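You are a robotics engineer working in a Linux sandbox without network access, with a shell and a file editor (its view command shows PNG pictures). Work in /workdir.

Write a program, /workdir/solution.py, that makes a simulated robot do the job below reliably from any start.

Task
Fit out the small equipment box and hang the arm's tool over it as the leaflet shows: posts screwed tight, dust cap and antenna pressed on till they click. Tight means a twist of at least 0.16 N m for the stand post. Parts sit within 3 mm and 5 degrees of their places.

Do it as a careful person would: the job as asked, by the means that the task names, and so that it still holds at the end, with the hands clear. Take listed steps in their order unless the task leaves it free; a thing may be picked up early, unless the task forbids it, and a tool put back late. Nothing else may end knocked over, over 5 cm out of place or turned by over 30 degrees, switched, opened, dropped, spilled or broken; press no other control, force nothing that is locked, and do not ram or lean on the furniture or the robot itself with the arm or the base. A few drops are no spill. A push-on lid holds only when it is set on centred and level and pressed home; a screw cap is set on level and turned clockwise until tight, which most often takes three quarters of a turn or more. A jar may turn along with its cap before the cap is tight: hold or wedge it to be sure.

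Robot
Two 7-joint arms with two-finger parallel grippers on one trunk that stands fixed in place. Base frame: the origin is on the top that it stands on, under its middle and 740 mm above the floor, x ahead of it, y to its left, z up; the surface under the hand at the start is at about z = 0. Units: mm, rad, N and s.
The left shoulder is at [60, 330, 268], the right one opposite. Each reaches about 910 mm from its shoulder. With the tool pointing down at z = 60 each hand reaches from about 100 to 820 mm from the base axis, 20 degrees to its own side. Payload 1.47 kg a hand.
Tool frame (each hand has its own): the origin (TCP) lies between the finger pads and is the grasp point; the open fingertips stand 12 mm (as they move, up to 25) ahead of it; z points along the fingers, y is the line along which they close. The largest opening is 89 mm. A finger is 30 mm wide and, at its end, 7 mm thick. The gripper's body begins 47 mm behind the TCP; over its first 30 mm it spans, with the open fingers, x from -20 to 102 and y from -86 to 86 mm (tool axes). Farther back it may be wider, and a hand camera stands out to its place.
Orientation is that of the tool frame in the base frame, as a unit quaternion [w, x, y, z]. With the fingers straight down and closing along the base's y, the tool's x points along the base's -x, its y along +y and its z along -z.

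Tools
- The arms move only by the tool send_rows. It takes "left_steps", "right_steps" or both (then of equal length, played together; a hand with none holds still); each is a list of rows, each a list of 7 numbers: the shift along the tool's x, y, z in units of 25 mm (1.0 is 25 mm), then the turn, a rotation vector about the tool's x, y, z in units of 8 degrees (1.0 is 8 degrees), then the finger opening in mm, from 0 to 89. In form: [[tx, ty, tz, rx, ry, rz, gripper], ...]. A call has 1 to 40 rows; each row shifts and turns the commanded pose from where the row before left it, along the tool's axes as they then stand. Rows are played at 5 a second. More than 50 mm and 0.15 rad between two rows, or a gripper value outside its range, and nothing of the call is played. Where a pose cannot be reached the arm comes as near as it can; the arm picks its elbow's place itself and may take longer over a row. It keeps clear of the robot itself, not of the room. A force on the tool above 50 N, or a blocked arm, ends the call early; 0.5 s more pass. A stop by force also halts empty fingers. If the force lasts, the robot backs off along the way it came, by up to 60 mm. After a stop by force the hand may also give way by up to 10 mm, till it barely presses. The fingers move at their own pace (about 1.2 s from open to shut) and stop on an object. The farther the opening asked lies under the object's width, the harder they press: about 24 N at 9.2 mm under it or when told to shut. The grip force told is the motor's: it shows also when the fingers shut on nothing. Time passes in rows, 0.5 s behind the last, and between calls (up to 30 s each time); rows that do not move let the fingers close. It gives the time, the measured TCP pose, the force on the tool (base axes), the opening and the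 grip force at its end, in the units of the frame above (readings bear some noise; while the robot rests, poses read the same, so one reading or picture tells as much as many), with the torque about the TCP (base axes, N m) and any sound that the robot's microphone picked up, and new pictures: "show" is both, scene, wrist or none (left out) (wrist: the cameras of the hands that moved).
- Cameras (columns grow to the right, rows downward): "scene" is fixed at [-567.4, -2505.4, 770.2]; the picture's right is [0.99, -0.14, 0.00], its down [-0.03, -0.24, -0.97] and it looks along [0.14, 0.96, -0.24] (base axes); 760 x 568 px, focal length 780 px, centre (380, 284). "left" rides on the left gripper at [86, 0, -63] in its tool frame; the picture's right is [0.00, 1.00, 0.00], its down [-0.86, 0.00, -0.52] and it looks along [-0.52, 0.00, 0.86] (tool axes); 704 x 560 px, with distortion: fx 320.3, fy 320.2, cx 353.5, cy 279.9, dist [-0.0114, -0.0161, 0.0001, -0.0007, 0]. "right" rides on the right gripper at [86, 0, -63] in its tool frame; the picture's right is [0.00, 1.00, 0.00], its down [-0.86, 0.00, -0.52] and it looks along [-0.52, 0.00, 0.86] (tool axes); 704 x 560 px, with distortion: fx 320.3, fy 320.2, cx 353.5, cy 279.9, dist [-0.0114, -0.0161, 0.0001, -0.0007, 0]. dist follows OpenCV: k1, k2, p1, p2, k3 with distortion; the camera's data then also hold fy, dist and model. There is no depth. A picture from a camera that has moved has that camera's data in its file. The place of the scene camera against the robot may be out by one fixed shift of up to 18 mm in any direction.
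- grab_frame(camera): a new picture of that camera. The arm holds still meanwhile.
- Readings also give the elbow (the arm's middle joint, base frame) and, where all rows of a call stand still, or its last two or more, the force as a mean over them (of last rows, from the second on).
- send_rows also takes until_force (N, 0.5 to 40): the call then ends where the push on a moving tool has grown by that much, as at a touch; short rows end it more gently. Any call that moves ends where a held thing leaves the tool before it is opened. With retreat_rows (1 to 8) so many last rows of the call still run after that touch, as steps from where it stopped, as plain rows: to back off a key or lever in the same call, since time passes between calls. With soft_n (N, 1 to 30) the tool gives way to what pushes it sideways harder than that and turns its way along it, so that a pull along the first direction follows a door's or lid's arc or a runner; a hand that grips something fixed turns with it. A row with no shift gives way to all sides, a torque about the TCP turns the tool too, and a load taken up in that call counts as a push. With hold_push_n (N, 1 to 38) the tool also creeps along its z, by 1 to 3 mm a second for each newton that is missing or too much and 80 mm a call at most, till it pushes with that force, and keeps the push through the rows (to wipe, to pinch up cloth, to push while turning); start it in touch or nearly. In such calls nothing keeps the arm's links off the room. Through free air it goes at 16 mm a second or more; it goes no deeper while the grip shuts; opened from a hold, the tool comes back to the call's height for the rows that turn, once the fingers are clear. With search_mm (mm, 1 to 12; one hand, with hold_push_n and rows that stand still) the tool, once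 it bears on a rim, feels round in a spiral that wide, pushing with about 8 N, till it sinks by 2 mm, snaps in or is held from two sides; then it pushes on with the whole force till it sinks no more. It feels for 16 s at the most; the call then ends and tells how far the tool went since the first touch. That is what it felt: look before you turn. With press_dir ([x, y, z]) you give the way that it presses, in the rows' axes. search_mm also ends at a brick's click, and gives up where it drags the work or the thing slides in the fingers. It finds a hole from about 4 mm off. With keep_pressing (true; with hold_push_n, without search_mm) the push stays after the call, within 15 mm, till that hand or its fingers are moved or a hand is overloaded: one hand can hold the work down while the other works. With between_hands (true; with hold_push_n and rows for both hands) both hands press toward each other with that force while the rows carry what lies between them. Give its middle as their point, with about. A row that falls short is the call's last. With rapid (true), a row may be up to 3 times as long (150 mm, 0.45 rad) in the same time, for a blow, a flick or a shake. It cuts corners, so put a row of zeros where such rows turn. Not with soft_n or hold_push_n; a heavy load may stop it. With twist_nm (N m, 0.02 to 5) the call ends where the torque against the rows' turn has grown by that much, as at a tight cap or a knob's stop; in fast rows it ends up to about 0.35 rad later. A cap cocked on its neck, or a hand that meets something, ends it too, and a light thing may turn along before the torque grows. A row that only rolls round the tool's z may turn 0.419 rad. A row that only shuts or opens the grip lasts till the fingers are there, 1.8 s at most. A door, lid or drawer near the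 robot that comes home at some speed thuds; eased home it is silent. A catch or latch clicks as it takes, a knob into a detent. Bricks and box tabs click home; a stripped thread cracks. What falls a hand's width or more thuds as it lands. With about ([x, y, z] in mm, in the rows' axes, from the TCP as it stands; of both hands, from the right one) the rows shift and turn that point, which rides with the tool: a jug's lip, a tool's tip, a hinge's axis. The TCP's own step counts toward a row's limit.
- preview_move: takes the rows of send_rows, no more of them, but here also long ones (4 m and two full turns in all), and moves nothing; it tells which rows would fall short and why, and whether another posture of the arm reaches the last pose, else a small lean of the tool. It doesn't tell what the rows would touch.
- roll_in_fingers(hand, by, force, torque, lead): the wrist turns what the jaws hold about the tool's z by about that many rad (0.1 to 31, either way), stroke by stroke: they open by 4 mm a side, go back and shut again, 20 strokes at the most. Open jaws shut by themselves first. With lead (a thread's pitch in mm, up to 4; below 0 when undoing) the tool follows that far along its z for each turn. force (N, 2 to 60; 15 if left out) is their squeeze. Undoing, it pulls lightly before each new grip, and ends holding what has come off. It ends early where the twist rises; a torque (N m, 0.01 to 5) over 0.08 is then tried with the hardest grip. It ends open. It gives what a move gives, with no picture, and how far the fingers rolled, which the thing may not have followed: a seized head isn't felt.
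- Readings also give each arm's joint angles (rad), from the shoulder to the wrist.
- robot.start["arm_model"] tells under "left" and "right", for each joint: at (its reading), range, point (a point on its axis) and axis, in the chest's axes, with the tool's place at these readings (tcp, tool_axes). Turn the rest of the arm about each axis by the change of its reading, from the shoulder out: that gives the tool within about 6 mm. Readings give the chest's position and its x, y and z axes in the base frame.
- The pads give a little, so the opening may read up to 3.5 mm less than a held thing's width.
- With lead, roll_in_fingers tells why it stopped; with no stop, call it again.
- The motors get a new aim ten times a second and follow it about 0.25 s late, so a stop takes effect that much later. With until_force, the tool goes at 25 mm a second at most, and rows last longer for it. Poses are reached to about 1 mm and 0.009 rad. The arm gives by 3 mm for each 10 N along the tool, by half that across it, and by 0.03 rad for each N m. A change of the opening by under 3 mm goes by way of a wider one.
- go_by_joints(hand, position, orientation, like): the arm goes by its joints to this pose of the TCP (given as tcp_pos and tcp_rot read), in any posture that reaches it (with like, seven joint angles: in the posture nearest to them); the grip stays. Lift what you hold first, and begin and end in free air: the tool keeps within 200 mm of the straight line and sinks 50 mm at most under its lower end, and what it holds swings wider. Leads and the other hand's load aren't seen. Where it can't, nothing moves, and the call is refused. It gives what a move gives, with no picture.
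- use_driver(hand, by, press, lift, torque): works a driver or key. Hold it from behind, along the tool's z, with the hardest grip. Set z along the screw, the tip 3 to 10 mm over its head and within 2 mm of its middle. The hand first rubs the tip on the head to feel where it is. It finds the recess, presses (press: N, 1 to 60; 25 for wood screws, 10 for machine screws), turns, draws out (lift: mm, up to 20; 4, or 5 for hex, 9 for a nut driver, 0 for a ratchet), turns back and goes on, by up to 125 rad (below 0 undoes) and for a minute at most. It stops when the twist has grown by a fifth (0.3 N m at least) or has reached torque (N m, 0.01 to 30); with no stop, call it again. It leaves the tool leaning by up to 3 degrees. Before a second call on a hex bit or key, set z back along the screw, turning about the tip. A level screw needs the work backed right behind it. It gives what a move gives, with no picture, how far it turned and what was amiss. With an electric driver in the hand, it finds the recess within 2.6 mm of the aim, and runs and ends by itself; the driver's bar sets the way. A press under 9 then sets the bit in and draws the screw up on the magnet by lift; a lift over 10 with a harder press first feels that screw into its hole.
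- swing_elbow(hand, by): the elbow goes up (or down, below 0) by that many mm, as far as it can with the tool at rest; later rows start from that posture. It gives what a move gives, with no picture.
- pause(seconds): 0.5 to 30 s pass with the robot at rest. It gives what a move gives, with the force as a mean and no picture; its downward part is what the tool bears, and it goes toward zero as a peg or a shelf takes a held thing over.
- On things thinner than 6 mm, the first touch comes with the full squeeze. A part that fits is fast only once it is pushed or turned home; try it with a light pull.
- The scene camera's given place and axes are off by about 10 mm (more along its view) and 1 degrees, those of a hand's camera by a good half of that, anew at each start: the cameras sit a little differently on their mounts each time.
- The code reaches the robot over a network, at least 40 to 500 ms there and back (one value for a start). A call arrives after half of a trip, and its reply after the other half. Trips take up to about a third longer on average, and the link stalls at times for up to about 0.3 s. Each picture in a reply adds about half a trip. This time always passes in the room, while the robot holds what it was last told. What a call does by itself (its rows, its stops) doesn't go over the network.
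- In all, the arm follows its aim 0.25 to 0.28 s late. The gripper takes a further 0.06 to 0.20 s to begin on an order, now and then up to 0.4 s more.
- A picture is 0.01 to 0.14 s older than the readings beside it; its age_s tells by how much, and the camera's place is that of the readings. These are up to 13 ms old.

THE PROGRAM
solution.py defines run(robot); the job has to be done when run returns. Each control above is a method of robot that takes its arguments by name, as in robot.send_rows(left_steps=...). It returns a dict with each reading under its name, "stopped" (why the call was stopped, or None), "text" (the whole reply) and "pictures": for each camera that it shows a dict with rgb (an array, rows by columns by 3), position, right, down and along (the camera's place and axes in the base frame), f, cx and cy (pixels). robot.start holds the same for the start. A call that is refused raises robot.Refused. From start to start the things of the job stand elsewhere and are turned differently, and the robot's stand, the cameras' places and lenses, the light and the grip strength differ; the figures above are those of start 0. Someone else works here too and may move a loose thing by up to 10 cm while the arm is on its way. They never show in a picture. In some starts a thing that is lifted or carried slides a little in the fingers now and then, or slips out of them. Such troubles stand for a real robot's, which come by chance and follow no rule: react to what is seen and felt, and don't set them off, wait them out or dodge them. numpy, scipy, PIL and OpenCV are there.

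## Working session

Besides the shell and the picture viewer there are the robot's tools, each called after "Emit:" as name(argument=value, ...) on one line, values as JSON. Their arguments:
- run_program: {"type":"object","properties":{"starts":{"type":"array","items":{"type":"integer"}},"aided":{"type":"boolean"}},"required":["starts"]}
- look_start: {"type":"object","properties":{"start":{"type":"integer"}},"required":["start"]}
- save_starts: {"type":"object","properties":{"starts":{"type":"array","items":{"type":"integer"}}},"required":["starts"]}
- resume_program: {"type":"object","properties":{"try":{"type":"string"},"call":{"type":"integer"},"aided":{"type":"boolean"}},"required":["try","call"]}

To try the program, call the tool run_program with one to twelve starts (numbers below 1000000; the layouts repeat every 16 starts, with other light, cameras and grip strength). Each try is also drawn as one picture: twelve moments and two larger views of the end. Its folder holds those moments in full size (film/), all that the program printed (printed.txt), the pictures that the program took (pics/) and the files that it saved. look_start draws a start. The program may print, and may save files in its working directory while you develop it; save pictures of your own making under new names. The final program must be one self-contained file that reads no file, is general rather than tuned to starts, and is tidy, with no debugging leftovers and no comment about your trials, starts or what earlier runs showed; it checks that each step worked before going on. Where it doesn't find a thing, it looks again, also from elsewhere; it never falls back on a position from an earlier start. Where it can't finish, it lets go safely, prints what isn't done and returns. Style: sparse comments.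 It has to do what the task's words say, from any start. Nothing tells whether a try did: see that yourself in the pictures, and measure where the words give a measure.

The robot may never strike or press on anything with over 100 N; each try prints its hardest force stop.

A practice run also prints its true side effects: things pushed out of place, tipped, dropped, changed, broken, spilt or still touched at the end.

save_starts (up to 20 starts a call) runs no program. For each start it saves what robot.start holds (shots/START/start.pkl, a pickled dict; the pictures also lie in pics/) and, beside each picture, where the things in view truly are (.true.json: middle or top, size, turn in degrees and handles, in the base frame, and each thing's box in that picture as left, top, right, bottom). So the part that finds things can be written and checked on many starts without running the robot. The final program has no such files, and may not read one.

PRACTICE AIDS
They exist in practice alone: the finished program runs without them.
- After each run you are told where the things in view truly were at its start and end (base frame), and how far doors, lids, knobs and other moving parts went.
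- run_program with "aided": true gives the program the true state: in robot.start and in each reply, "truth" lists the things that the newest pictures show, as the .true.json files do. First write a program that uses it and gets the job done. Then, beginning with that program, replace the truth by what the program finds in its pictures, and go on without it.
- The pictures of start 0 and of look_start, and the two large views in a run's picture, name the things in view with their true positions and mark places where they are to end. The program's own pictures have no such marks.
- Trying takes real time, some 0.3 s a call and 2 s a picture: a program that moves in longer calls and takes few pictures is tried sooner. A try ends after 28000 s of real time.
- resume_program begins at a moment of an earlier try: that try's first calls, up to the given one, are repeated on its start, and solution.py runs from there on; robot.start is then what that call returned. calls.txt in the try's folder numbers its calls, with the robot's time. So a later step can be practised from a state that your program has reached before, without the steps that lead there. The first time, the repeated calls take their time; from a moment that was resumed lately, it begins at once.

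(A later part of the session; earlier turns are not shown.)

View /workdir/pics/m.png

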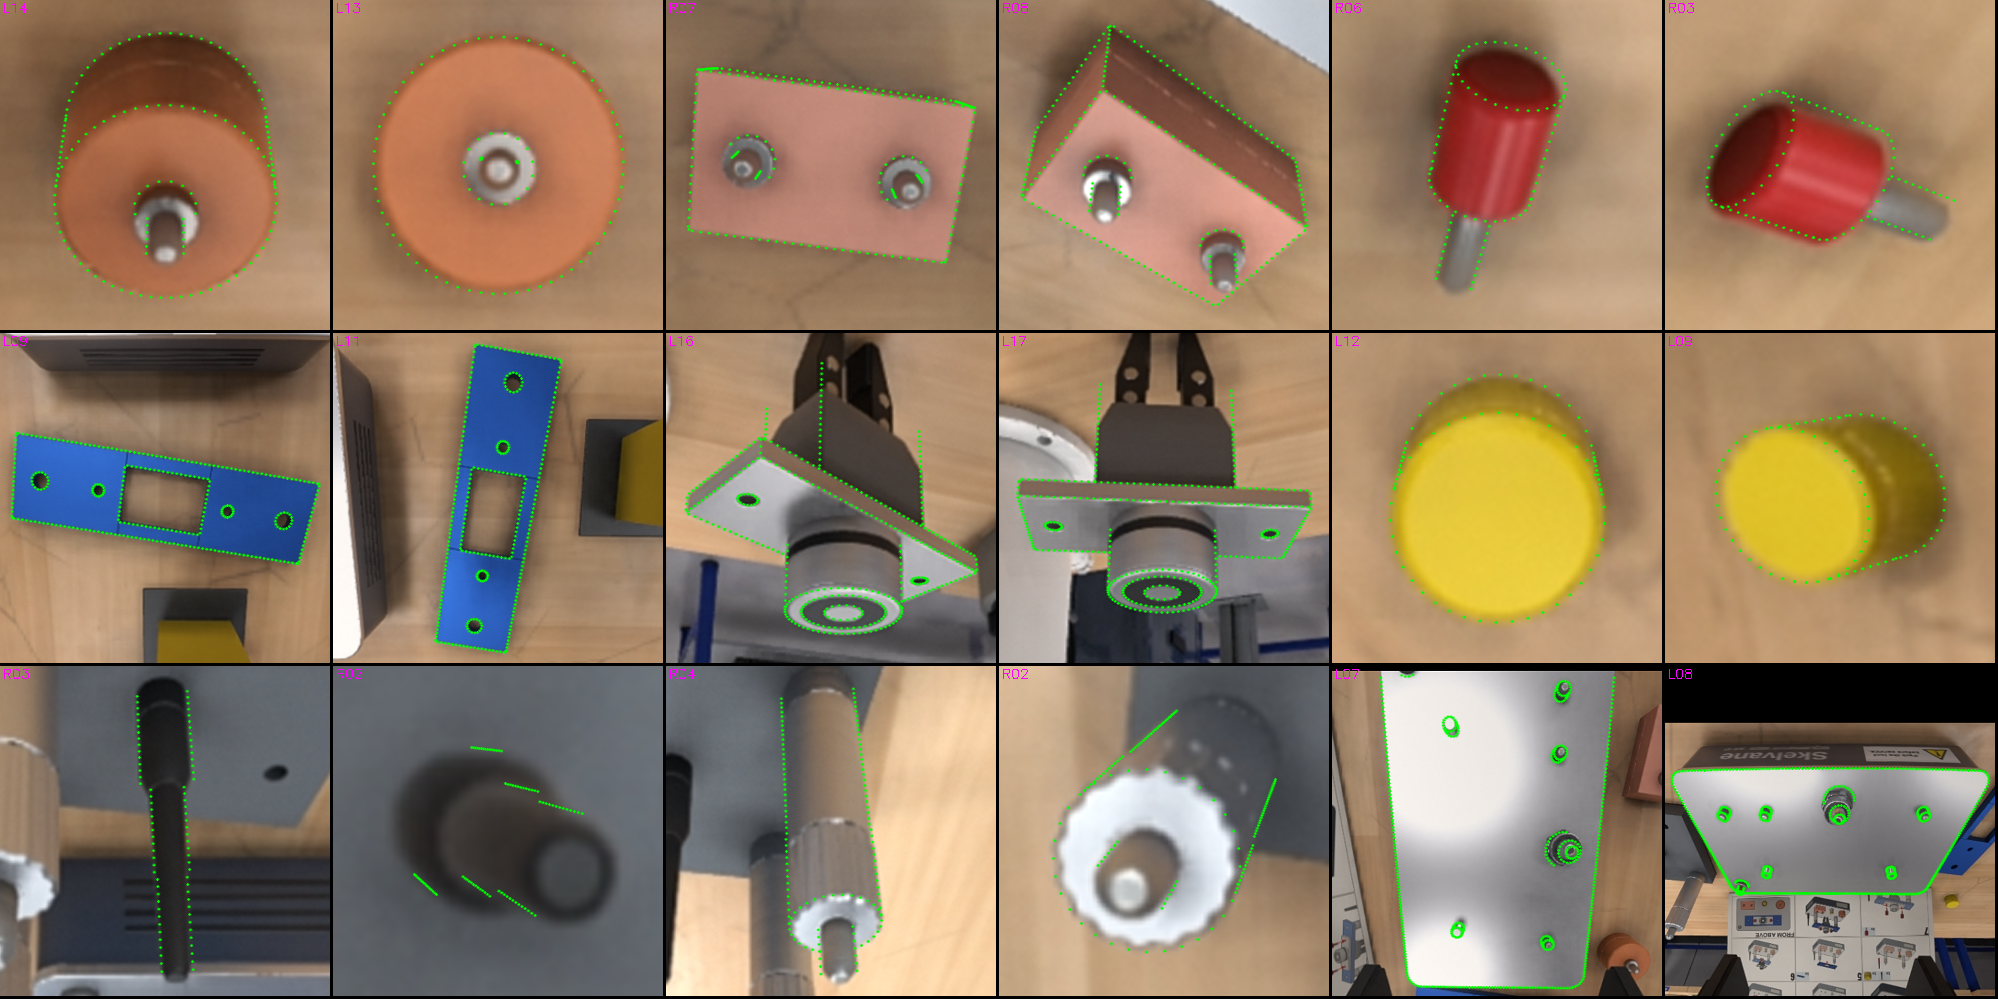

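```bash
cd /workdir && ls && wc -l src/*.py dev/*.py && cat src/10_geom.py src/20_models.py src/30_robot.py
```

```text
dev
pics
runs
shots
solution.py
src
start0
  185 src/10_geom.py
   63 src/20_models.py
   26 src/30_robot.py
  253 src/40_vision.py
  106 src/45_find.py
   55 dev/ba0.py
   53 dev/base0.py
   65 dev/base1.py
   44 dev/dims.py
   22 dev/exp.py
   39 dev/kin0.py
   23 dev/lay.py
   49 dev/meas.py
   16 dev/mont.py
   42 dev/off.py
    4 dev/svy.py
   19 dev/tfind.py
 1064 total
"""Fits out the equipment box and hangs the gripper tool over it. Units: mm, N, degrees."""
import itertools
import math
from functools import cached_property, lru_cache

import cv2
import numpy as np
from scipy.optimize import least_squares
from scipy.spatial.transform import Rotation

HANDS = ("left", "right")
X, Y, Z = np.eye(3)


# ---------------------------------------------------------------- frames

def frame(position=(0, 0, 0), rotation=None):
    T = np.eye(4)
    T[:3, 3] = position
    if rotation is not None:
        T[:3, :3] = rotation
    return T


def shift(x=0.0, y=0.0, z=0.0):
    return frame((x, y, z))


def turn(axis, degrees):
    return frame(rotation=Rotation.from_rotvec(np.multiply(axis, math.radians(degrees))).as_matrix())


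def inverse(T):
    return frame(-T[:3, :3].T @ T[:3, 3], T[:3, :3].T)


def apply(T, points):
    return np.asarray(points, float) @ T[:3, :3].T + T[:3, 3]


def unit(v):
    return v / np.maximum(np.linalg.norm(v, axis=-1, keepdims=True), 1e-9)


def rotvec(R):
    return Rotation.from_matrix(R).as_rotvec()


def heading(v):
    return math.degrees(math.atan2(v[1], v[0]))


def lean(T):
    return math.degrees(math.acos(np.clip(T[2, 2], -1, 1)))


def gap(A, B):
    """Distance and angle between two poses."""
    return (float(np.linalg.norm(A[:3, 3] - B[:3, 3])),
            math.degrees(np.linalg.norm(rotvec(A[:3, :3].T @ B[:3, :3]))))


def nudged(T, twist, pivot):
    """T shifted by twist[:3] and turned by twist[3:] (degrees) about a point."""
    R = Rotation.from_rotvec(np.radians(twist[3:])).as_matrix()
    return frame(pivot + twist[:3] + R @ (T[:3, 3] - pivot), R @ T[:3, :3])


# ---------------------------------------------------------------- shapes

def block(hx, hy, z0, z1, x=0.0, y=0.0, r=0.0, edges="tbs"):
    """An upright prism; edges names what a camera can trust of it: top rim, bottom rim, sides."""
    return (x, y, z0, z1, hx, hy, r), edges


def rod(r, z0, z1, x=0.0, y=0.0, edges="tbs"):
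    return block(r, r, z0, z1, x, y, r, edges)


def ring(r, z, x=0.0, y=0.0):
    return rod(r, z, z, x, y, "t")


def outline(row, step):
    """Points and tangents round a prism's cross-section."""
    x, y, _, _, hx, hy, r = row
    points, tangents = [], []
    for k, (sx, sy) in enumerate(((1, 1), (-1, 1), (-1, -1), (1, -1))):
        corner = np.array([x + sx * (hx - r), y + sy * (hy - r)])
        n = max(4, round(r * 1.57 / step)) if r else 0
        for a in (k + (np.arange(n) + 0.5) / max(n, 1)) * math.pi / 2:
            points.append(corner + r * np.array([math.cos(a), math.sin(a)]))
            tangents.append([-math.sin(a), math.cos(a)])
        out = np.array([-math.sin(k * math.pi / 2), math.cos(k * math.pi / 2)])
        along = np.array([-out[1], out[0]])
        length = 2 * ((hy if k % 2 else hx) - r)
        n = round(length / step)
        for s in (np.arange(n) + 0.5) / max(n, 1) * length:
            points.append(corner + r * out + s * along)
            tangents.append(along)
    return np.array(points), np.array(tangents)


class Shape:
    """A union of upright prisms, used both to match pictures and to keep clear of things."""

    def __init__(self, *solids, step=2.5):
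        self.solids, self.step = solids, step
        rows = np.array([row for row, _ in solids], float)
        self.rows = rows[rows[:, 3] > rows[:, 2]]
        x, y, z0, z1, hx, hy, _ = self.rows.T
        low = np.array([(x - hx).min(), (y - hy).min(), z0.min()])
        high = np.array([(x + hx).max(), (y + hy).max(), z1.max()])
        self.middle, self.radius = (low + high) / 2, np.linalg.norm(high - low) / 2
        points, tangents = [np.zeros((0, 3))], [np.zeros((0, 3))]
        for row, edges in solids:
            for z in [z for z, key in ((row[2], "b"), (row[3], "t")) if key in edges]:
                p, t = outline(row, step)
                points.append(np.c_[p, np.full(len(p), z)])
                tangents.append(np.c_[t, np.zeros(len(t))])
        self.rim, self.rim_tangents = np.vstack(points), np.vstack(tangents)

    def skin(self, step):
        """Points spread over the prisms' faces."""
        points = []
        for x, y, z0, z1, hx, hy, r in self.rows:
            half = np.array([hx, hy, (z1 - z0) / 2])
            axes = [np.linspace(-1, 1, 1 + math.ceil(2 * h / step)) for h in half]
            grid = np.stack(np.meshgrid(*axes), -1).reshape(-1, 3)
            p = grid[np.abs(grid).max(1) == 1] * half
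            core = np.clip(p[:, :2], r - half[:2], half[:2] - r)
            out = p[:, :2] - core
            p[:, :2] = core + unit(out) * np.minimum(r, np.linalg.norm(out, axis=1, keepdims=True))
            points.append(p + (x, y, (z0 + z1) / 2))
        return np.vstack(points)

    def distance(self, points):
        x, y, z0, z1, hx, hy, r = self.rows.T
        dx = np.abs(points[..., 0, None] - x) - hx + r
        dy = np.abs(points[..., 1, None] - y) - hy + r
        side = np.hypot(np.maximum(dx, 0), np.maximum(dy, 0)) + np.minimum(np.maximum(dx, dy), 0) - r
        dz = np.abs(points[..., 2, None] - (z0 + z1) / 2) - (z1 - z0) / 2
        outside = np.hypot(np.maximum(side, 0), np.maximum(dz, 0))
        return (outside + np.minimum(np.maximum(side, dz), 0)).min(-1)

    def hides(self, points, eye, grow):
        """Which points the shape, grown by so much, hides from the eye."""
        ray = eye - points
        ray = np.where(np.abs(ray) < 1e-6, 1e-6, ray)
        hidden = np.zeros(len(points), bool)
        for x, y, z0, z1, hx, hy, r in self.rows:
            o = points - (x, y, (z0 + z1) / 2)
            trim = 0 if r == hx else 0.3 * r
            half = np.maximum(np.array([hx - trim, hy - trim, (z1 - z0) / 2]) + grow, 0)
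            a, b = (-half - o) / ray, (half - o) / ray
            enter, leave = np.minimum(a, b).max(1), np.maximum(a, b).min(1)
            if r == hx:
                aa = (ray[:, :2] ** 2).sum(1)
                mid = -(o[:, :2] * ray[:, :2]).sum(1) / aa
                span = mid ** 2 - ((o[:, :2] ** 2).sum(1) - (r + grow) ** 2) / aa
                span = np.where(span > 0, np.sqrt(np.abs(span)), -1)
                enter, leave = np.maximum(enter, mid - span), np.minimum(leave, mid + span)
            hidden |= np.maximum(enter, 0) < np.minimum(leave, 1)
        return hidden

    def edges(self, eye):
        """Edge points seen from the eye, with their tangents."""
        points, tangents = [self.rim], [self.rim_tangents]
        for (x, y, z0, z1, hx, hy, r), edges in self.solids:
            if "s" not in edges:
                continue
            n = max(1, round((z1 - z0) / self.step))
            zs = z0 + (np.arange(n) + 0.5) / n * (z1 - z0)
            for sx, sy in itertools.product((1, -1), repeat=2):
                corner = np.array([x + sx * (hx - r), y + sy * (hy - r)])
                to_eye = eye[:2] - corner
                spread = math.acos(min(1.0, r / max(np.linalg.norm(to_eye), 1e-6)))
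                angles = math.atan2(to_eye[1], to_eye[0]) + np.array([spread, -spread] if r else [0])
                for out in np.c_[np.cos(angles), np.sin(angles)]:
                    if not r or (spread and out[0] * sx >= 0 and out[1] * sy >= 0):
                        points.append(np.c_[np.tile(corner + r * out, (n, 1)), zs])
                        tangents.append(np.tile(Z, (n, 1)))
        points, tangents = np.vstack(points), np.vstack(tangents)
        seen = ~self.hides(points, eye, -0.25)
        return points[seen], tangents[seen]


# ---------------------------------------------------------------- the things

LID = 70.0
POST_STUDS = ((-85, 36), (85, 36))
NEST_STUDS = ((-98, -50), (66, -50), (110, -50))
CONNECTOR, JACK = (-10, -60), (132.5, 70)
PEGS = ((-40, 50), (40, 50), (0, 0))

BOX = Shape(block(151, 91, 0, LID, r=15, edges="t"),
            *(rod(5, LID, 82.5, *p) for p in POST_STUDS),
            *(rod(5, LID, 80, *p) for p in NEST_STUDS),
            rod(15.5, LID, 76, *CONNECTOR, edges="b"), rod(9, 76, 92, *CONNECTOR, edges="t"),
            rod(4.7, 92, 100, *CONNECTOR, edges="t"),
            rod(9.6, LID, 74, *JACK, edges="b"), rod(4, 74, 86, *JACK, edges="ts"), step=3)
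PEG_BLOCK = Shape(block(60, 70, 0, 26), ring(4, 26, -30, -50), ring(4, 26, 30, -50),
                  *(rod(4, 26, 37, *p, edges="") for p in PEGS), step=4)
CRADLE = Shape(block(64, 40, 0, 6, edges="t"),
               *(block(4.5, 28, 6, 104, x, edges="ts") for x in (-35.5, 35.5)), step=5)
LEAFLET = Shape(block(210, 1, 0, 304, y=1), block(207, 70, 3, 130, y=72, edges=""), step=10)
POST = Shape(rod(13, 0, 69, edges="bs"), rod(13.3, 69, 105, edges="ts"), rod(5, 105, 123, edges="s"))
ROUND_NEST = Shape(rod(25, 0, 35), rod(7, 35, 38, edges="b"), rod(4, 38, 54, edges="s"))
OBLONG_NEST = Shape(block(38.3, 22.3, 0, 36),
                    *(rod(7, 36, 39, x, edges="b") for x in (-22, 22)),
                    *(rod(4, 39, 54, x, edges="s") for x in (-22, 22)))
ANTENNA = Shape(rod(8, 0, 38, edges="bs"), rod(5, 38, 70, edges="s"), rod(4.2, 70, 102, edges="s"))
CAP = Shape(rod(12.4, 0, 20), step=2)
BRIDGE = Shape(block(103, 28, 0, 12), block(29, 19, 12, 12, edges="t"),
               *(ring(5.7, 12, x) for x in (-85, 85)), *(ring(4, 12, x) for x in (-45, 45)), step=3)
TOOL = Shape(block(14, 8, 0, 42, edges=""), block(27.7, 16.8, 42, 94.4, edges="s"),
             block(56, 22, 94.4, 101.7), rod(21.6, 101.7, 130, edges="ts"),
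             ring(15.6, 130), ring(7.1, 130), *(ring(3.4, 101.7, x) for x in (-45, 45)))
PIN = Shape(rod(8, 0, 20), rod(3, -21, 0, edges="s"), step=1.5)

UNSEEN, WOOD, LIGHT, GREY, DARK, RED, ORANGE, SALMON, YELLOW, BLUE = range(10)


def lying(height, tilt=90, axis=X):
    return shift(z=height) @ turn(axis, tilt)


class Kind:
    """A sort of thing. It looks the same every so many degrees (0: round); rests are its stable poses."""

    def __init__(self, name, shape, paints, symmetry, rests=(np.eye(4),)):
        self.name, self.shape, self.paints, self.symmetry, self.rests = name, shape, paints, symmetry, rests


METAL = (LIGHT, GREY, DARK)
KINDS = {kind.name: kind for kind in (
    Kind("box", BOX, METAL, 360),
    Kind("leaflet", LEAFLET, (LIGHT, GREY), 360, (turn(X, -29),)),
    Kind("peg block", PEG_BLOCK, (GREY, DARK), 360),
    Kind("cradle", CRADLE, (YELLOW,), 180),
    Kind("bridge", BRIDGE, (BLUE,), 180),
    Kind("tool", TOOL, METAL, 180, (np.eye(4), lying(13, 66, Y), lying(14, 85))),
    Kind("round nest", ROUND_NEST, (ORANGE,), 0),
    Kind("oblong nest", OBLONG_NEST, (SALMON,), 180),
    Kind("cap", CAP, (YELLOW,), 0),
    Kind("pin", PIN, (RED,), 0, (lying(8),)),
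    Kind("post", POST, (LIGHT, GREY), 0, (shift(z=26),)),
    Kind("antenna", ANTENNA, (DARK,), 0, (shift(z=26),)))}


# ---------------------------------------------------------------- the robot's build

DOWN = turn(Y, 180)
MOUNT = frame((86.15, 0.1, -63.65), turn(Y, -31.16)[:3, :3] @ turn(Z, 90)[:3, :3])
CAMERA_BODY = Shape(block(20, 22, -100, -52, x=92), block(32, 14, -150, -85, x=62))
POLE = [(Shape(rod(48, 0, 75), block(82, 27, 60, 92, x=-10)), np.eye(4)),
        (Shape(rod(20, 0, 900)), shift(z=90) @ turn(Y, -16))]


def fingertip(opening):
    """How far the fingertips stand ahead of the TCP; they swing on 55 mm links."""
    return math.sqrt(55 ** 2 - (opening / 2 - 9) ** 2) - 30


@lru_cache(None)
def gripper(opening):
    tip, inner = fingertip(opening), opening / 2
    solids = [block(25, 52, -80, -47, x=5, r=12), block(38, 52, -150, -80, r=25)]
    for half, y0, y1, z0, z1 in ((15, inner, inner + 7, tip - 10, tip),
                                 (15, inner, inner + 13, tip - 42, tip - 10),
                                 (15, inner + 2, inner + 25, tip - 55, tip - 38),
                                 (13, 20, max(52, inner + 40), -95, tip - 52)):
        solids += [block(half, (y1 - y0) / 2, z0, z1, y=side * (y0 + y1) / 2) for side in (1, -1)]
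    return Shape(*solids)
```

```bash
cd /workdir && cat src/40_vision.py src/45_find.py
```

```text
# ---------------------------------------------------------------- pictures

def sample(image, uv):
    """The image at these points, given in rows."""
    return cv2.remap(image, uv.astype(np.float32), None, cv2.INTER_LINEAR)


class Camera:
    """A hand's camera: how its place differs from the one told, and how the table looks to it."""

    def __init__(self):
        self.fix, self.wood = np.eye(4), np.zeros(3, np.float32)


class View:
    """A picture, with the robot's own parts that stood in its way."""

    def __init__(self, picture, camera, robot_parts):
        self.camera, self.robot_parts = camera, robot_parts
        axes = np.column_stack([picture[k] for k in ("right", "down", "along")])
        self.told = frame(picture["position"], Rotation.from_matrix(axes).as_matrix())
        self.focal = np.array([picture["f"], picture.get("fy", picture["f"])])
        self.centre = np.array([picture["cx"], picture["cy"]]) - 0.5
        self.dist = np.array(picture.get("dist", np.zeros(5)), float)
        self.rgb = np.ascontiguousarray(picture["rgb"], np.uint8)
        self.size = np.array(self.rgb.shape[1::-1])

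    @property
    def pose(self):
        return self.told @ self.camera.fix

    @property
    def eye(self):
        return self.pose[:3, 3]

    def project(self, points):
        """Pixels of base-frame points, and which of them are in the picture."""
        pose = self.pose
        c = (points - pose[:3, 3]) @ pose[:3, :3]
        depth = np.maximum(c[..., 2], 1e-3)
        x, y = c[..., 0] / depth, c[..., 1] / depth
        r = np.minimum(x * x + y * y, 3.0)
        k1, k2, p1, p2, k3 = self.dist
        scale = 1 + r * (k1 + r * (k2 + r * k3))
        uv = np.stack([x * scale + 2 * p1 * x * y + p2 * (r + 2 * x * x),
                       y * scale + 2 * p2 * x * y + p1 * (r + 2 * y * y)], -1) * self.focal + self.centre
        return uv, (r < 3) & (depth > 20) & (uv > 3).all(-1) & (uv < self.size - 4).all(-1)

    def rays(self, uv):
        """Unit rays through pixels, in the camera's own axes."""
        flat = cv2.undistortPoints(((uv - self.centre) / self.focal)[:, None], np.eye(3), self.dist)
        return unit(np.c_[flat[:, 0], np.ones(len(uv))])

    @cached_property
    def lab(self):
        lab = cv2.cvtColor(self.rgb.astype(np.float32) / 255, cv2.COLOR_RGB2LAB)
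        return cv2.GaussianBlur(lab * np.float32([2.55, 2.5, 2.5]), (0, 0), 0.7)

    @cached_property
    def grain(self):
        """Edge direction as a doubled angle, scaled from 0 (no edge) to 1; sharp and blurred."""
        gx, gy = (cv2.Sobel(self.lab, -1, i, 1 - i, scale=1 / 8) for i in (1, 0))
        doubled = np.dstack([(gx * gx - gy * gy).sum(2), 2 * (gx * gy).sum(2)])
        strength = (gx * gx + gy * gy).sum(2)
        sharp = doubled / (strength + cv2.dilate(strength, np.ones((3, 3))) + 40)[..., None] * 2
        return sharp, cv2.GaussianBlur(sharp, (0, 0), 2)

    def tints(self):
        """Red and blue against green, and brightness, as logarithms."""
        r, g, b = np.log(cv2.GaussianBlur(self.rgb, (0, 0), 0.8).astype(np.float32) + 8).transpose(2, 0, 1)
        return np.dstack([r - g, b - g, g])

    @cached_property
    def paints(self):
        """Each pixel's paint; UNSEEN where the robot itself is in the way."""
        red, blue, light = (self.tints() - self.camera.wood).transpose(2, 0, 1)
        paints = np.select(
            [red < -0.5, red > 0.5, (blue < -0.5) & (red < 0.2), (red > 0.08) & (red + blue > 0.21),
             red > 0.14, light < -1.05, light < -0.3, blue < 0.1],
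            [BLUE, RED, YELLOW, SALMON, ORANGE, DARK, GREY, WOOD], LIGHT).astype(np.uint8)
        w, h = self.size // 8
        uv = np.stack(np.meshgrid(np.arange(w), np.arange(h)), -1).reshape(-1, 2) * 8 + 3.5
        own = hidden(apply(self.pose, self.rays(uv) * 250), self.eye, self.robot_parts, 3)
        own = cv2.resize(own.reshape(h, w).astype(np.uint8), paints.shape[::-1], interpolation=cv2.INTER_NEAREST)
        paints[own > 0] = UNSEEN
        return paints


def hidden(points, eye, blockers, grow):
    """Which points lie behind one of the placed shapes."""
    out = np.zeros(len(points), bool)
    if not len(points):
        return out
    rays = points - eye
    for shape, T in blockers:
        middle = apply(T, shape.middle) - eye
        along = np.clip(rays @ middle / (rays * rays).sum(1), 0, 1)
        near = np.linalg.norm(middle - rays * along[:, None], axis=1) < shape.radius + grow
        if near.any():
            back = inverse(T)
            out[near] |= shape.hides(apply(back, points[near]), apply(back, eye), grow)
    return out


def balance(camera, views):
    """Learns the table's colour as this camera shows it."""
    table = np.mgrid[0:600:15, -500:500:15, 0:1].reshape(3, -1).T.astype(float)
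    tints = []
    for view in views:
        uv, shown = view.project(table)
        tints.append(sample(view.tints(), uv[shown][None])[0])
    tints = np.vstack(tints)
    warmth = tints[:, 0] - tints[:, 1]
    camera.wood = np.median(tints[warmth > np.percentile(warmth, 80) - 0.15], 0)


def calibrate(views):
    """Finds how each camera really sits, from features that the pictures share."""
    cameras = list({id(v.camera): v.camera for v in views}.values())
    sift, matcher = cv2.SIFT_create(2500, contrastThreshold=0.008), cv2.BFMatcher()
    features = []
    for view in views:
        keys, notes = sift.detectAndCompute(cv2.cvtColor(view.rgb, cv2.COLOR_RGB2GRAY), None)
        rays = view.rays(np.array([k.pt for k in keys]) - 0.25)
        free = ~hidden(apply(view.told, rays * 300), view.eye, view.robot_parts, 14)
        notes = np.sqrt(notes / notes.sum(1, keepdims=True))
        features.append((rays[free], notes[free]))
    pairs, rays = [], []
    for i, j in itertools.combinations(range(len(views)), 2):
        if np.linalg.norm(views[i].eye - views[j].eye) < 450:
            for best, second in matcher.knnMatch(features[i][1], features[j][1], k=2):
                if best.distance < 0.8 * second.distance:
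                    pairs.append((i, j))
                    rays.append((features[i][0][best.queryIdx], features[j][0][best.trainIdx]))
    pairs, rays = np.array(pairs), np.array(rays)
    told = np.array([v.told for v in views])
    owner = [cameras.index(v.camera) for v in views]

    def fixes(x):
        return np.array([nudged(np.eye(4), twist, np.zeros(3)) for twist in x.reshape(-1, 6)])

    def meet(x, use):
        poses = (told @ fixes(x)[owner])[pairs[use]]
        a, b = np.einsum("nkij,nkj->kni", poses[..., :3, :3], rays[use])
        between, normal = poses[:, 1, :3, 3] - poses[:, 0, :3, 3], np.cross(a, b)
        sine = np.maximum(np.linalg.norm(normal, axis=1), 1e-6)
        s, t = ((np.cross(between, d) * normal).sum(1) / sine ** 2 for d in (b, a))
        pixel = np.hypot(s, t) / views[0].focal[0] + 1e-6
        height = (poses[:, 0, 2, 3] + a[:, 2] * s + poses[:, 1, 2, 3] + b[:, 2] * t) / 2
        sane = (np.minimum(s, t) > 100) & (np.maximum(s, t) < 800) & (sine > 0.12)
        return (between * normal).sum(1) / sine / pixel, height * sine / pixel, sane

    def residuals(x, use, table):
        miss, height, _ = meet(x, use)
        return np.r_[miss, height[table[use]], x / np.tile([60, 60, 60, 6, 6, 6], len(cameras))]

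    x = np.zeros(6 * len(cameras))
    for limit in (16, 6, 2.5, 1.2, 1.0):
        miss, height, sane = meet(x, slice(None))
        use, table = sane & (np.abs(miss) < limit), np.abs(height) < (limit if limit < 3 else 0)
        x = least_squares(residuals, x, args=(use, table), loss="cauchy", f_scale=limit / 4).x
    for camera, fix in zip(cameras, fixes(x)):
        camera.fix = fix
    return x, use.sum(), (use & table).sum(), np.median(np.abs(miss[use]))


class Sight:
    """The edge points of a placed shape that one view shows, and how a small move shifts them."""

    def __init__(self, shape, T, view, blockers, moves, most):
        eye = view.eye
        points, tangents = shape.edges(apply(inverse(T), eye))
        points, tangents = apply(T, points), tangents @ T[:3, :3].T
        uv, shown = view.project(points)
        shown[shown] = ~(hidden(points[shown], eye, view.robot_parts, 2.5)
                         | hidden(points[shown], eye, blockers, 1.0))
        keep = np.flatnonzero(shown)
        keep = keep[np.linspace(0, len(keep) - 1, min(most, len(keep))).astype(int)]
        self.view, self.share = view, shown.mean() if len(shown) else 0.0
        points, self.uv = points[keep], uv[keep]
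        along = unit(view.project(points + 0.1 * tangents[keep])[0] - self.uv)
        self.normal = along[:, ::-1] * (1, -1)
        arms = points - apply(T, shape.middle)
        flow = moves[:, None, :3] + np.cross(np.radians(moves[:, None, 3:]), arms)
        self.flow = (view.project(points + 0.01 * flow)[0] - self.uv) / 0.01

    def support(self, steps, blurred):
        """Summed edge support after each of these steps along the moves."""
        nx, ny = self.normal.T
        grain = sample(self.view.grain[blurred], self.uv + np.tensordot(steps, self.flow, 1))
        return grain[..., 0] @ (nx * nx - ny * ny) + grain[..., 1] @ (2 * nx * ny)

    def offsets(self, reach):
        """For each point the distance to the likeliest edge across it, in pixels, and its weight."""
        s = np.arange(-reach - 0.5, reach + 0.6, 0.25)
        uv = (self.uv[:, None] + self.normal[:, None] * s[:, None]).astype(np.float32)
        profile = cv2.remap(self.view.lab, uv, None, cv2.INTER_CUBIC)
        slope, s = np.linalg.norm(profile[:, 4:] - profile[:, :-4], axis=2), s[2:-2]
        before, here, after = slope[:, :-2], slope[:, 1:-1], slope[:, 2:]
        peaks = here * ((here >= before) & (here > after))
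        i, j = np.arange(len(uv)), (peaks * np.exp(-(s[1:-1] / reach) ** 2)).argmax(1)
        bend = np.minimum(before - 2 * here + after, -1e-6)[i, j]
        offset = s[1:-1][j] + np.clip(0.125 * (before - after)[i, j] / bend, -0.25, 0.25)
        return offset, peaks[i, j] ** 2 / (peaks[i, j] ** 2 + 80)


def sights(shape, T, views, blockers, moves, most):
    found = (Sight(shape, T, view, blockers, moves, most) for view in views)
    return [s for s in found if len(s.uv) >= 6]


def match(shape, T, views, blockers):
    """How well the pictures bear a pose out (0 to 1), and how many whole views' worth they show."""
    seen = sights(shape, T, views, blockers, np.eye(6)[:1], 400)
    shown = sum(s.share for s in seen)
    total = sum(s.support(np.zeros((1, 1)), False)[0] / len(s.uv) * s.share for s in seen)
    return total / max(shown, 1e-6), shown


def seek(shape, T, views, blockers, moves, rounds=(1, 0.4)):
    """The best pose within about one of each of the moves (rows of shifts and turns)."""
    random = np.random.default_rng(0)
    for scale in rounds:
        seen = sights(shape, T, views, blockers, moves, 90)
        if not seen:
            break
        best = np.zeros(len(moves))
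        for spread, blurred in ((scale, True), (scale / 3, True), (scale / 6, False)):
            steps = best + spread * random.uniform(-1, 1, (50 * len(moves), len(moves)))
            steps[0] = best
            best = steps[sum(s.support(steps, blurred) * s.share / len(s.uv) for s in seen).argmax()]
        T = nudged(T, best @ moves, apply(T, shape.middle))
    return T


def polish(shape, T, views, blockers, moves, reaches=(3, 2, 1.5)):
    """The pose fitted to the edges, with the moves' sizes as a weak prior."""
    moved = np.zeros(len(moves))
    for reach in reaches:
        seen = sights(shape, T, views, blockers, moves, 400)
        if not seen:
            break
        slopes = np.vstack([(s.flow * s.normal).sum(2).T for s in seen])
        offset, trust = np.hstack([s.offsets(reach) for s in seen])
        step = np.zeros(len(moves))
        for width in np.geomspace(reach, reach / 4, 4):
            w = trust / (1 + ((offset - slopes @ step) / width) ** 2) ** 2 / 4
            step = np.linalg.solve(slopes.T @ (slopes * w[:, None]) + np.eye(len(moves)),
                                   slopes.T @ (w * offset) - moved)
        T, moved = nudged(T, step @ moves, apply(T, shape.middle)), moved + step
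    return T


# ---------------------------------------------------------------- finding things

BENCH = ((-120, -720), (780, 720))
CELL = 4


class Votes:
    """What paints a set of views shows at each spot over a patch of the bench, level by level."""

    def __init__(self, views, patch=BENCH):
        self.views, self.counts = views, {}
        self.spots = np.stack(np.meshgrid(*(np.arange(a, b, CELL, dtype=float) for a, b in zip(*patch)),
                                          indexing="ij"), -1)

    def level(self, z):
        return np.dstack([self.spots, np.full(self.spots.shape[:2], z)])

    def likeness(self, paints, z, taken):
        """From below -1 where the table is seen through a spot, to 1 where it has these paints."""
        points = self.level(z)
        if z not in self.counts:
            counts = np.zeros((BLUE + 1, *points.shape[:2]), np.uint8)
            for view in self.views:
                uv, shown = view.project(points)
                u, v = np.rint(uv[shown]).astype(int).T
                counts[(view.paints[v, u], *np.nonzero(shown))] += 1
            self.counts[z] = counts
        counts = self.counts[z].astype(np.float32)
        like, wood = counts[list(paints)].sum(0), counts[WOOD]
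        other = counts[WOOD + 1:].sum(0) - like
        likeness = (like - 1.5 * wood) / (like + wood + 0.5 * other + 0.3)
        for shape, T in taken:
            near = np.linalg.norm(points - apply(T, shape.middle), axis=2) < shape.radius
            near[near] = shape.distance(apply(inverse(T), points[near])) < 2
            likeness[near] = np.minimum(likeness[near], 0)
        return likeness

    def guesses(self, kind, rest, taken, most):
        """Poses at which the thing, resting so, would explain the paints best."""
        shape, middle = kind.shape, apply(rest, kind.shape.middle)
        rest = shift(-middle[0], -middle[1]) @ rest
        cloud = shape.middle + np.random.default_rng(0).uniform(-1, 1, (20000, 3)) * shape.radius
        heights = apply(rest, cloud[shape.distance(cloud) < 0])[:, 2]
        levels = sorted({4 + 8 * int(z // 8) for z in np.percentile(heights, (45, 70, 88))})
        stride = 2 if shape.radius > 150 else 1
        maps = [self.likeness(kind.paints, z, taken)[::stride, ::stride] for z in levels]
        n = math.ceil((shape.radius + 16) / CELL / stride)
        around = np.mgrid[-n:n + 1, -n:n + 1, 0:1][..., 0].transpose(1, 2, 0) * CELL * stride
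        span = 360 if lean(rest) > 1 else kind.symmetry
        yaws = np.linspace(0, span, round(span * max(shape.radius, 28) / 800) or 1, endpoint=False)
        scores = np.zeros((len(yaws), *maps[0].shape), np.float32)
        for score, yaw in zip(scores, yaws):
            for z, likeness in zip(levels, maps):
                d = shape.distance(apply(inverse(turn(Z, yaw) @ rest), around + Z * z))
                inside, outside = np.clip(0.5 - d / CELL, 0, 1), (d > 4) & (d < 16)
                kernel = inside / max(inside.sum(), 1) - 0.4 * outside / outside.sum()
                score += cv2.filter2D(likeness, -1, kernel.astype(np.float32)) / len(levels)
        spots, found, best = self.spots[::stride, ::stride], [], scores.max()
        while len(found) < most and scores.max() > max(0.2, 0.6 * best):
            k, i, j = np.unravel_index(scores.argmax(), scores.shape)
            found.append((float(scores[k, i, j]), shift(*spots[i, j]) @ turn(Z, yaws[k]) @ rest))
            alike = np.abs((yaws - yaws[k] + span / 2) % max(span, 1) - span / 2) < 25
            near = np.linalg.norm(spots - spots[i, j], axis=2) < 8 + 0.25 * shape.radius
            scores[alike[:, None, None] & near] = -1
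        return found


def freedom(kind, T, size, tilting=False):
    """The moves a thing has where it rests, each shifting it by about so many mm."""
    angle = math.degrees(size / kind.shape.radius)
    moves = [np.r_[size * X, 0, 0, 0], np.r_[size * Y, 0, 0, 0]]
    if kind.symmetry or lean(T) > 20:
        moves.append(np.r_[0, 0, 0, angle * Z])
    if tilting:
        across = [axis for axis in T[:3, :3].T[:3 if kind.symmetry else 2]]
        moves = moves[:2] + [np.r_[size * Z, 0, 0, 0]] + [np.r_[0, 0, 0, angle * axis] for axis in across]
    return np.array(moves)


def nearest(views, point, count):
    """The views that show a point best."""
    shown = [v for v in views if v.project(point)[1] and not hidden(point[None], v.eye, v.robot_parts, 0)[0]]
    return sorted(shown or views, key=lambda v: np.linalg.norm(v.eye - point))[:count]


def find(kind, votes, others):
    """The best supported pose of a thing among the others, with its score."""
    tried = []
    for rest in kind.rests:
        tilting = rest is not kind.rests[0] and lean(rest) > 1
        for vote, T in votes.guesses(kind, rest, others, 10):
            views = nearest(votes.views, apply(T, kind.shape.middle), 7)
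            T = seek(kind.shape, T, views, others, freedom(kind, T, 6 + kind.shape.radius / 15, tilting), (1,))
            score, shown = match(kind.shape, T, views, others)
            tried.append((score * shown / (shown + 0.3) * vote ** 0.5, T, tilting))
    best = 0.0, None
    for _, T, tilting in sorted(tried, key=lambda t: -t[0])[:3]:
        views = nearest(votes.views, apply(T, kind.shape.middle), 10)
        T = seek(kind.shape, T, views, others, freedom(kind, T, 8 if tilting else 4, tilting))
        T = polish(kind.shape, T, views, others, freedom(kind, T, 4, tilting))
        score, shown = match(kind.shape, T, views, others)
        if score * shown / (shown + 0.1) > best[0]:
            best = score * shown / (shown + 0.1), T
    return best
```

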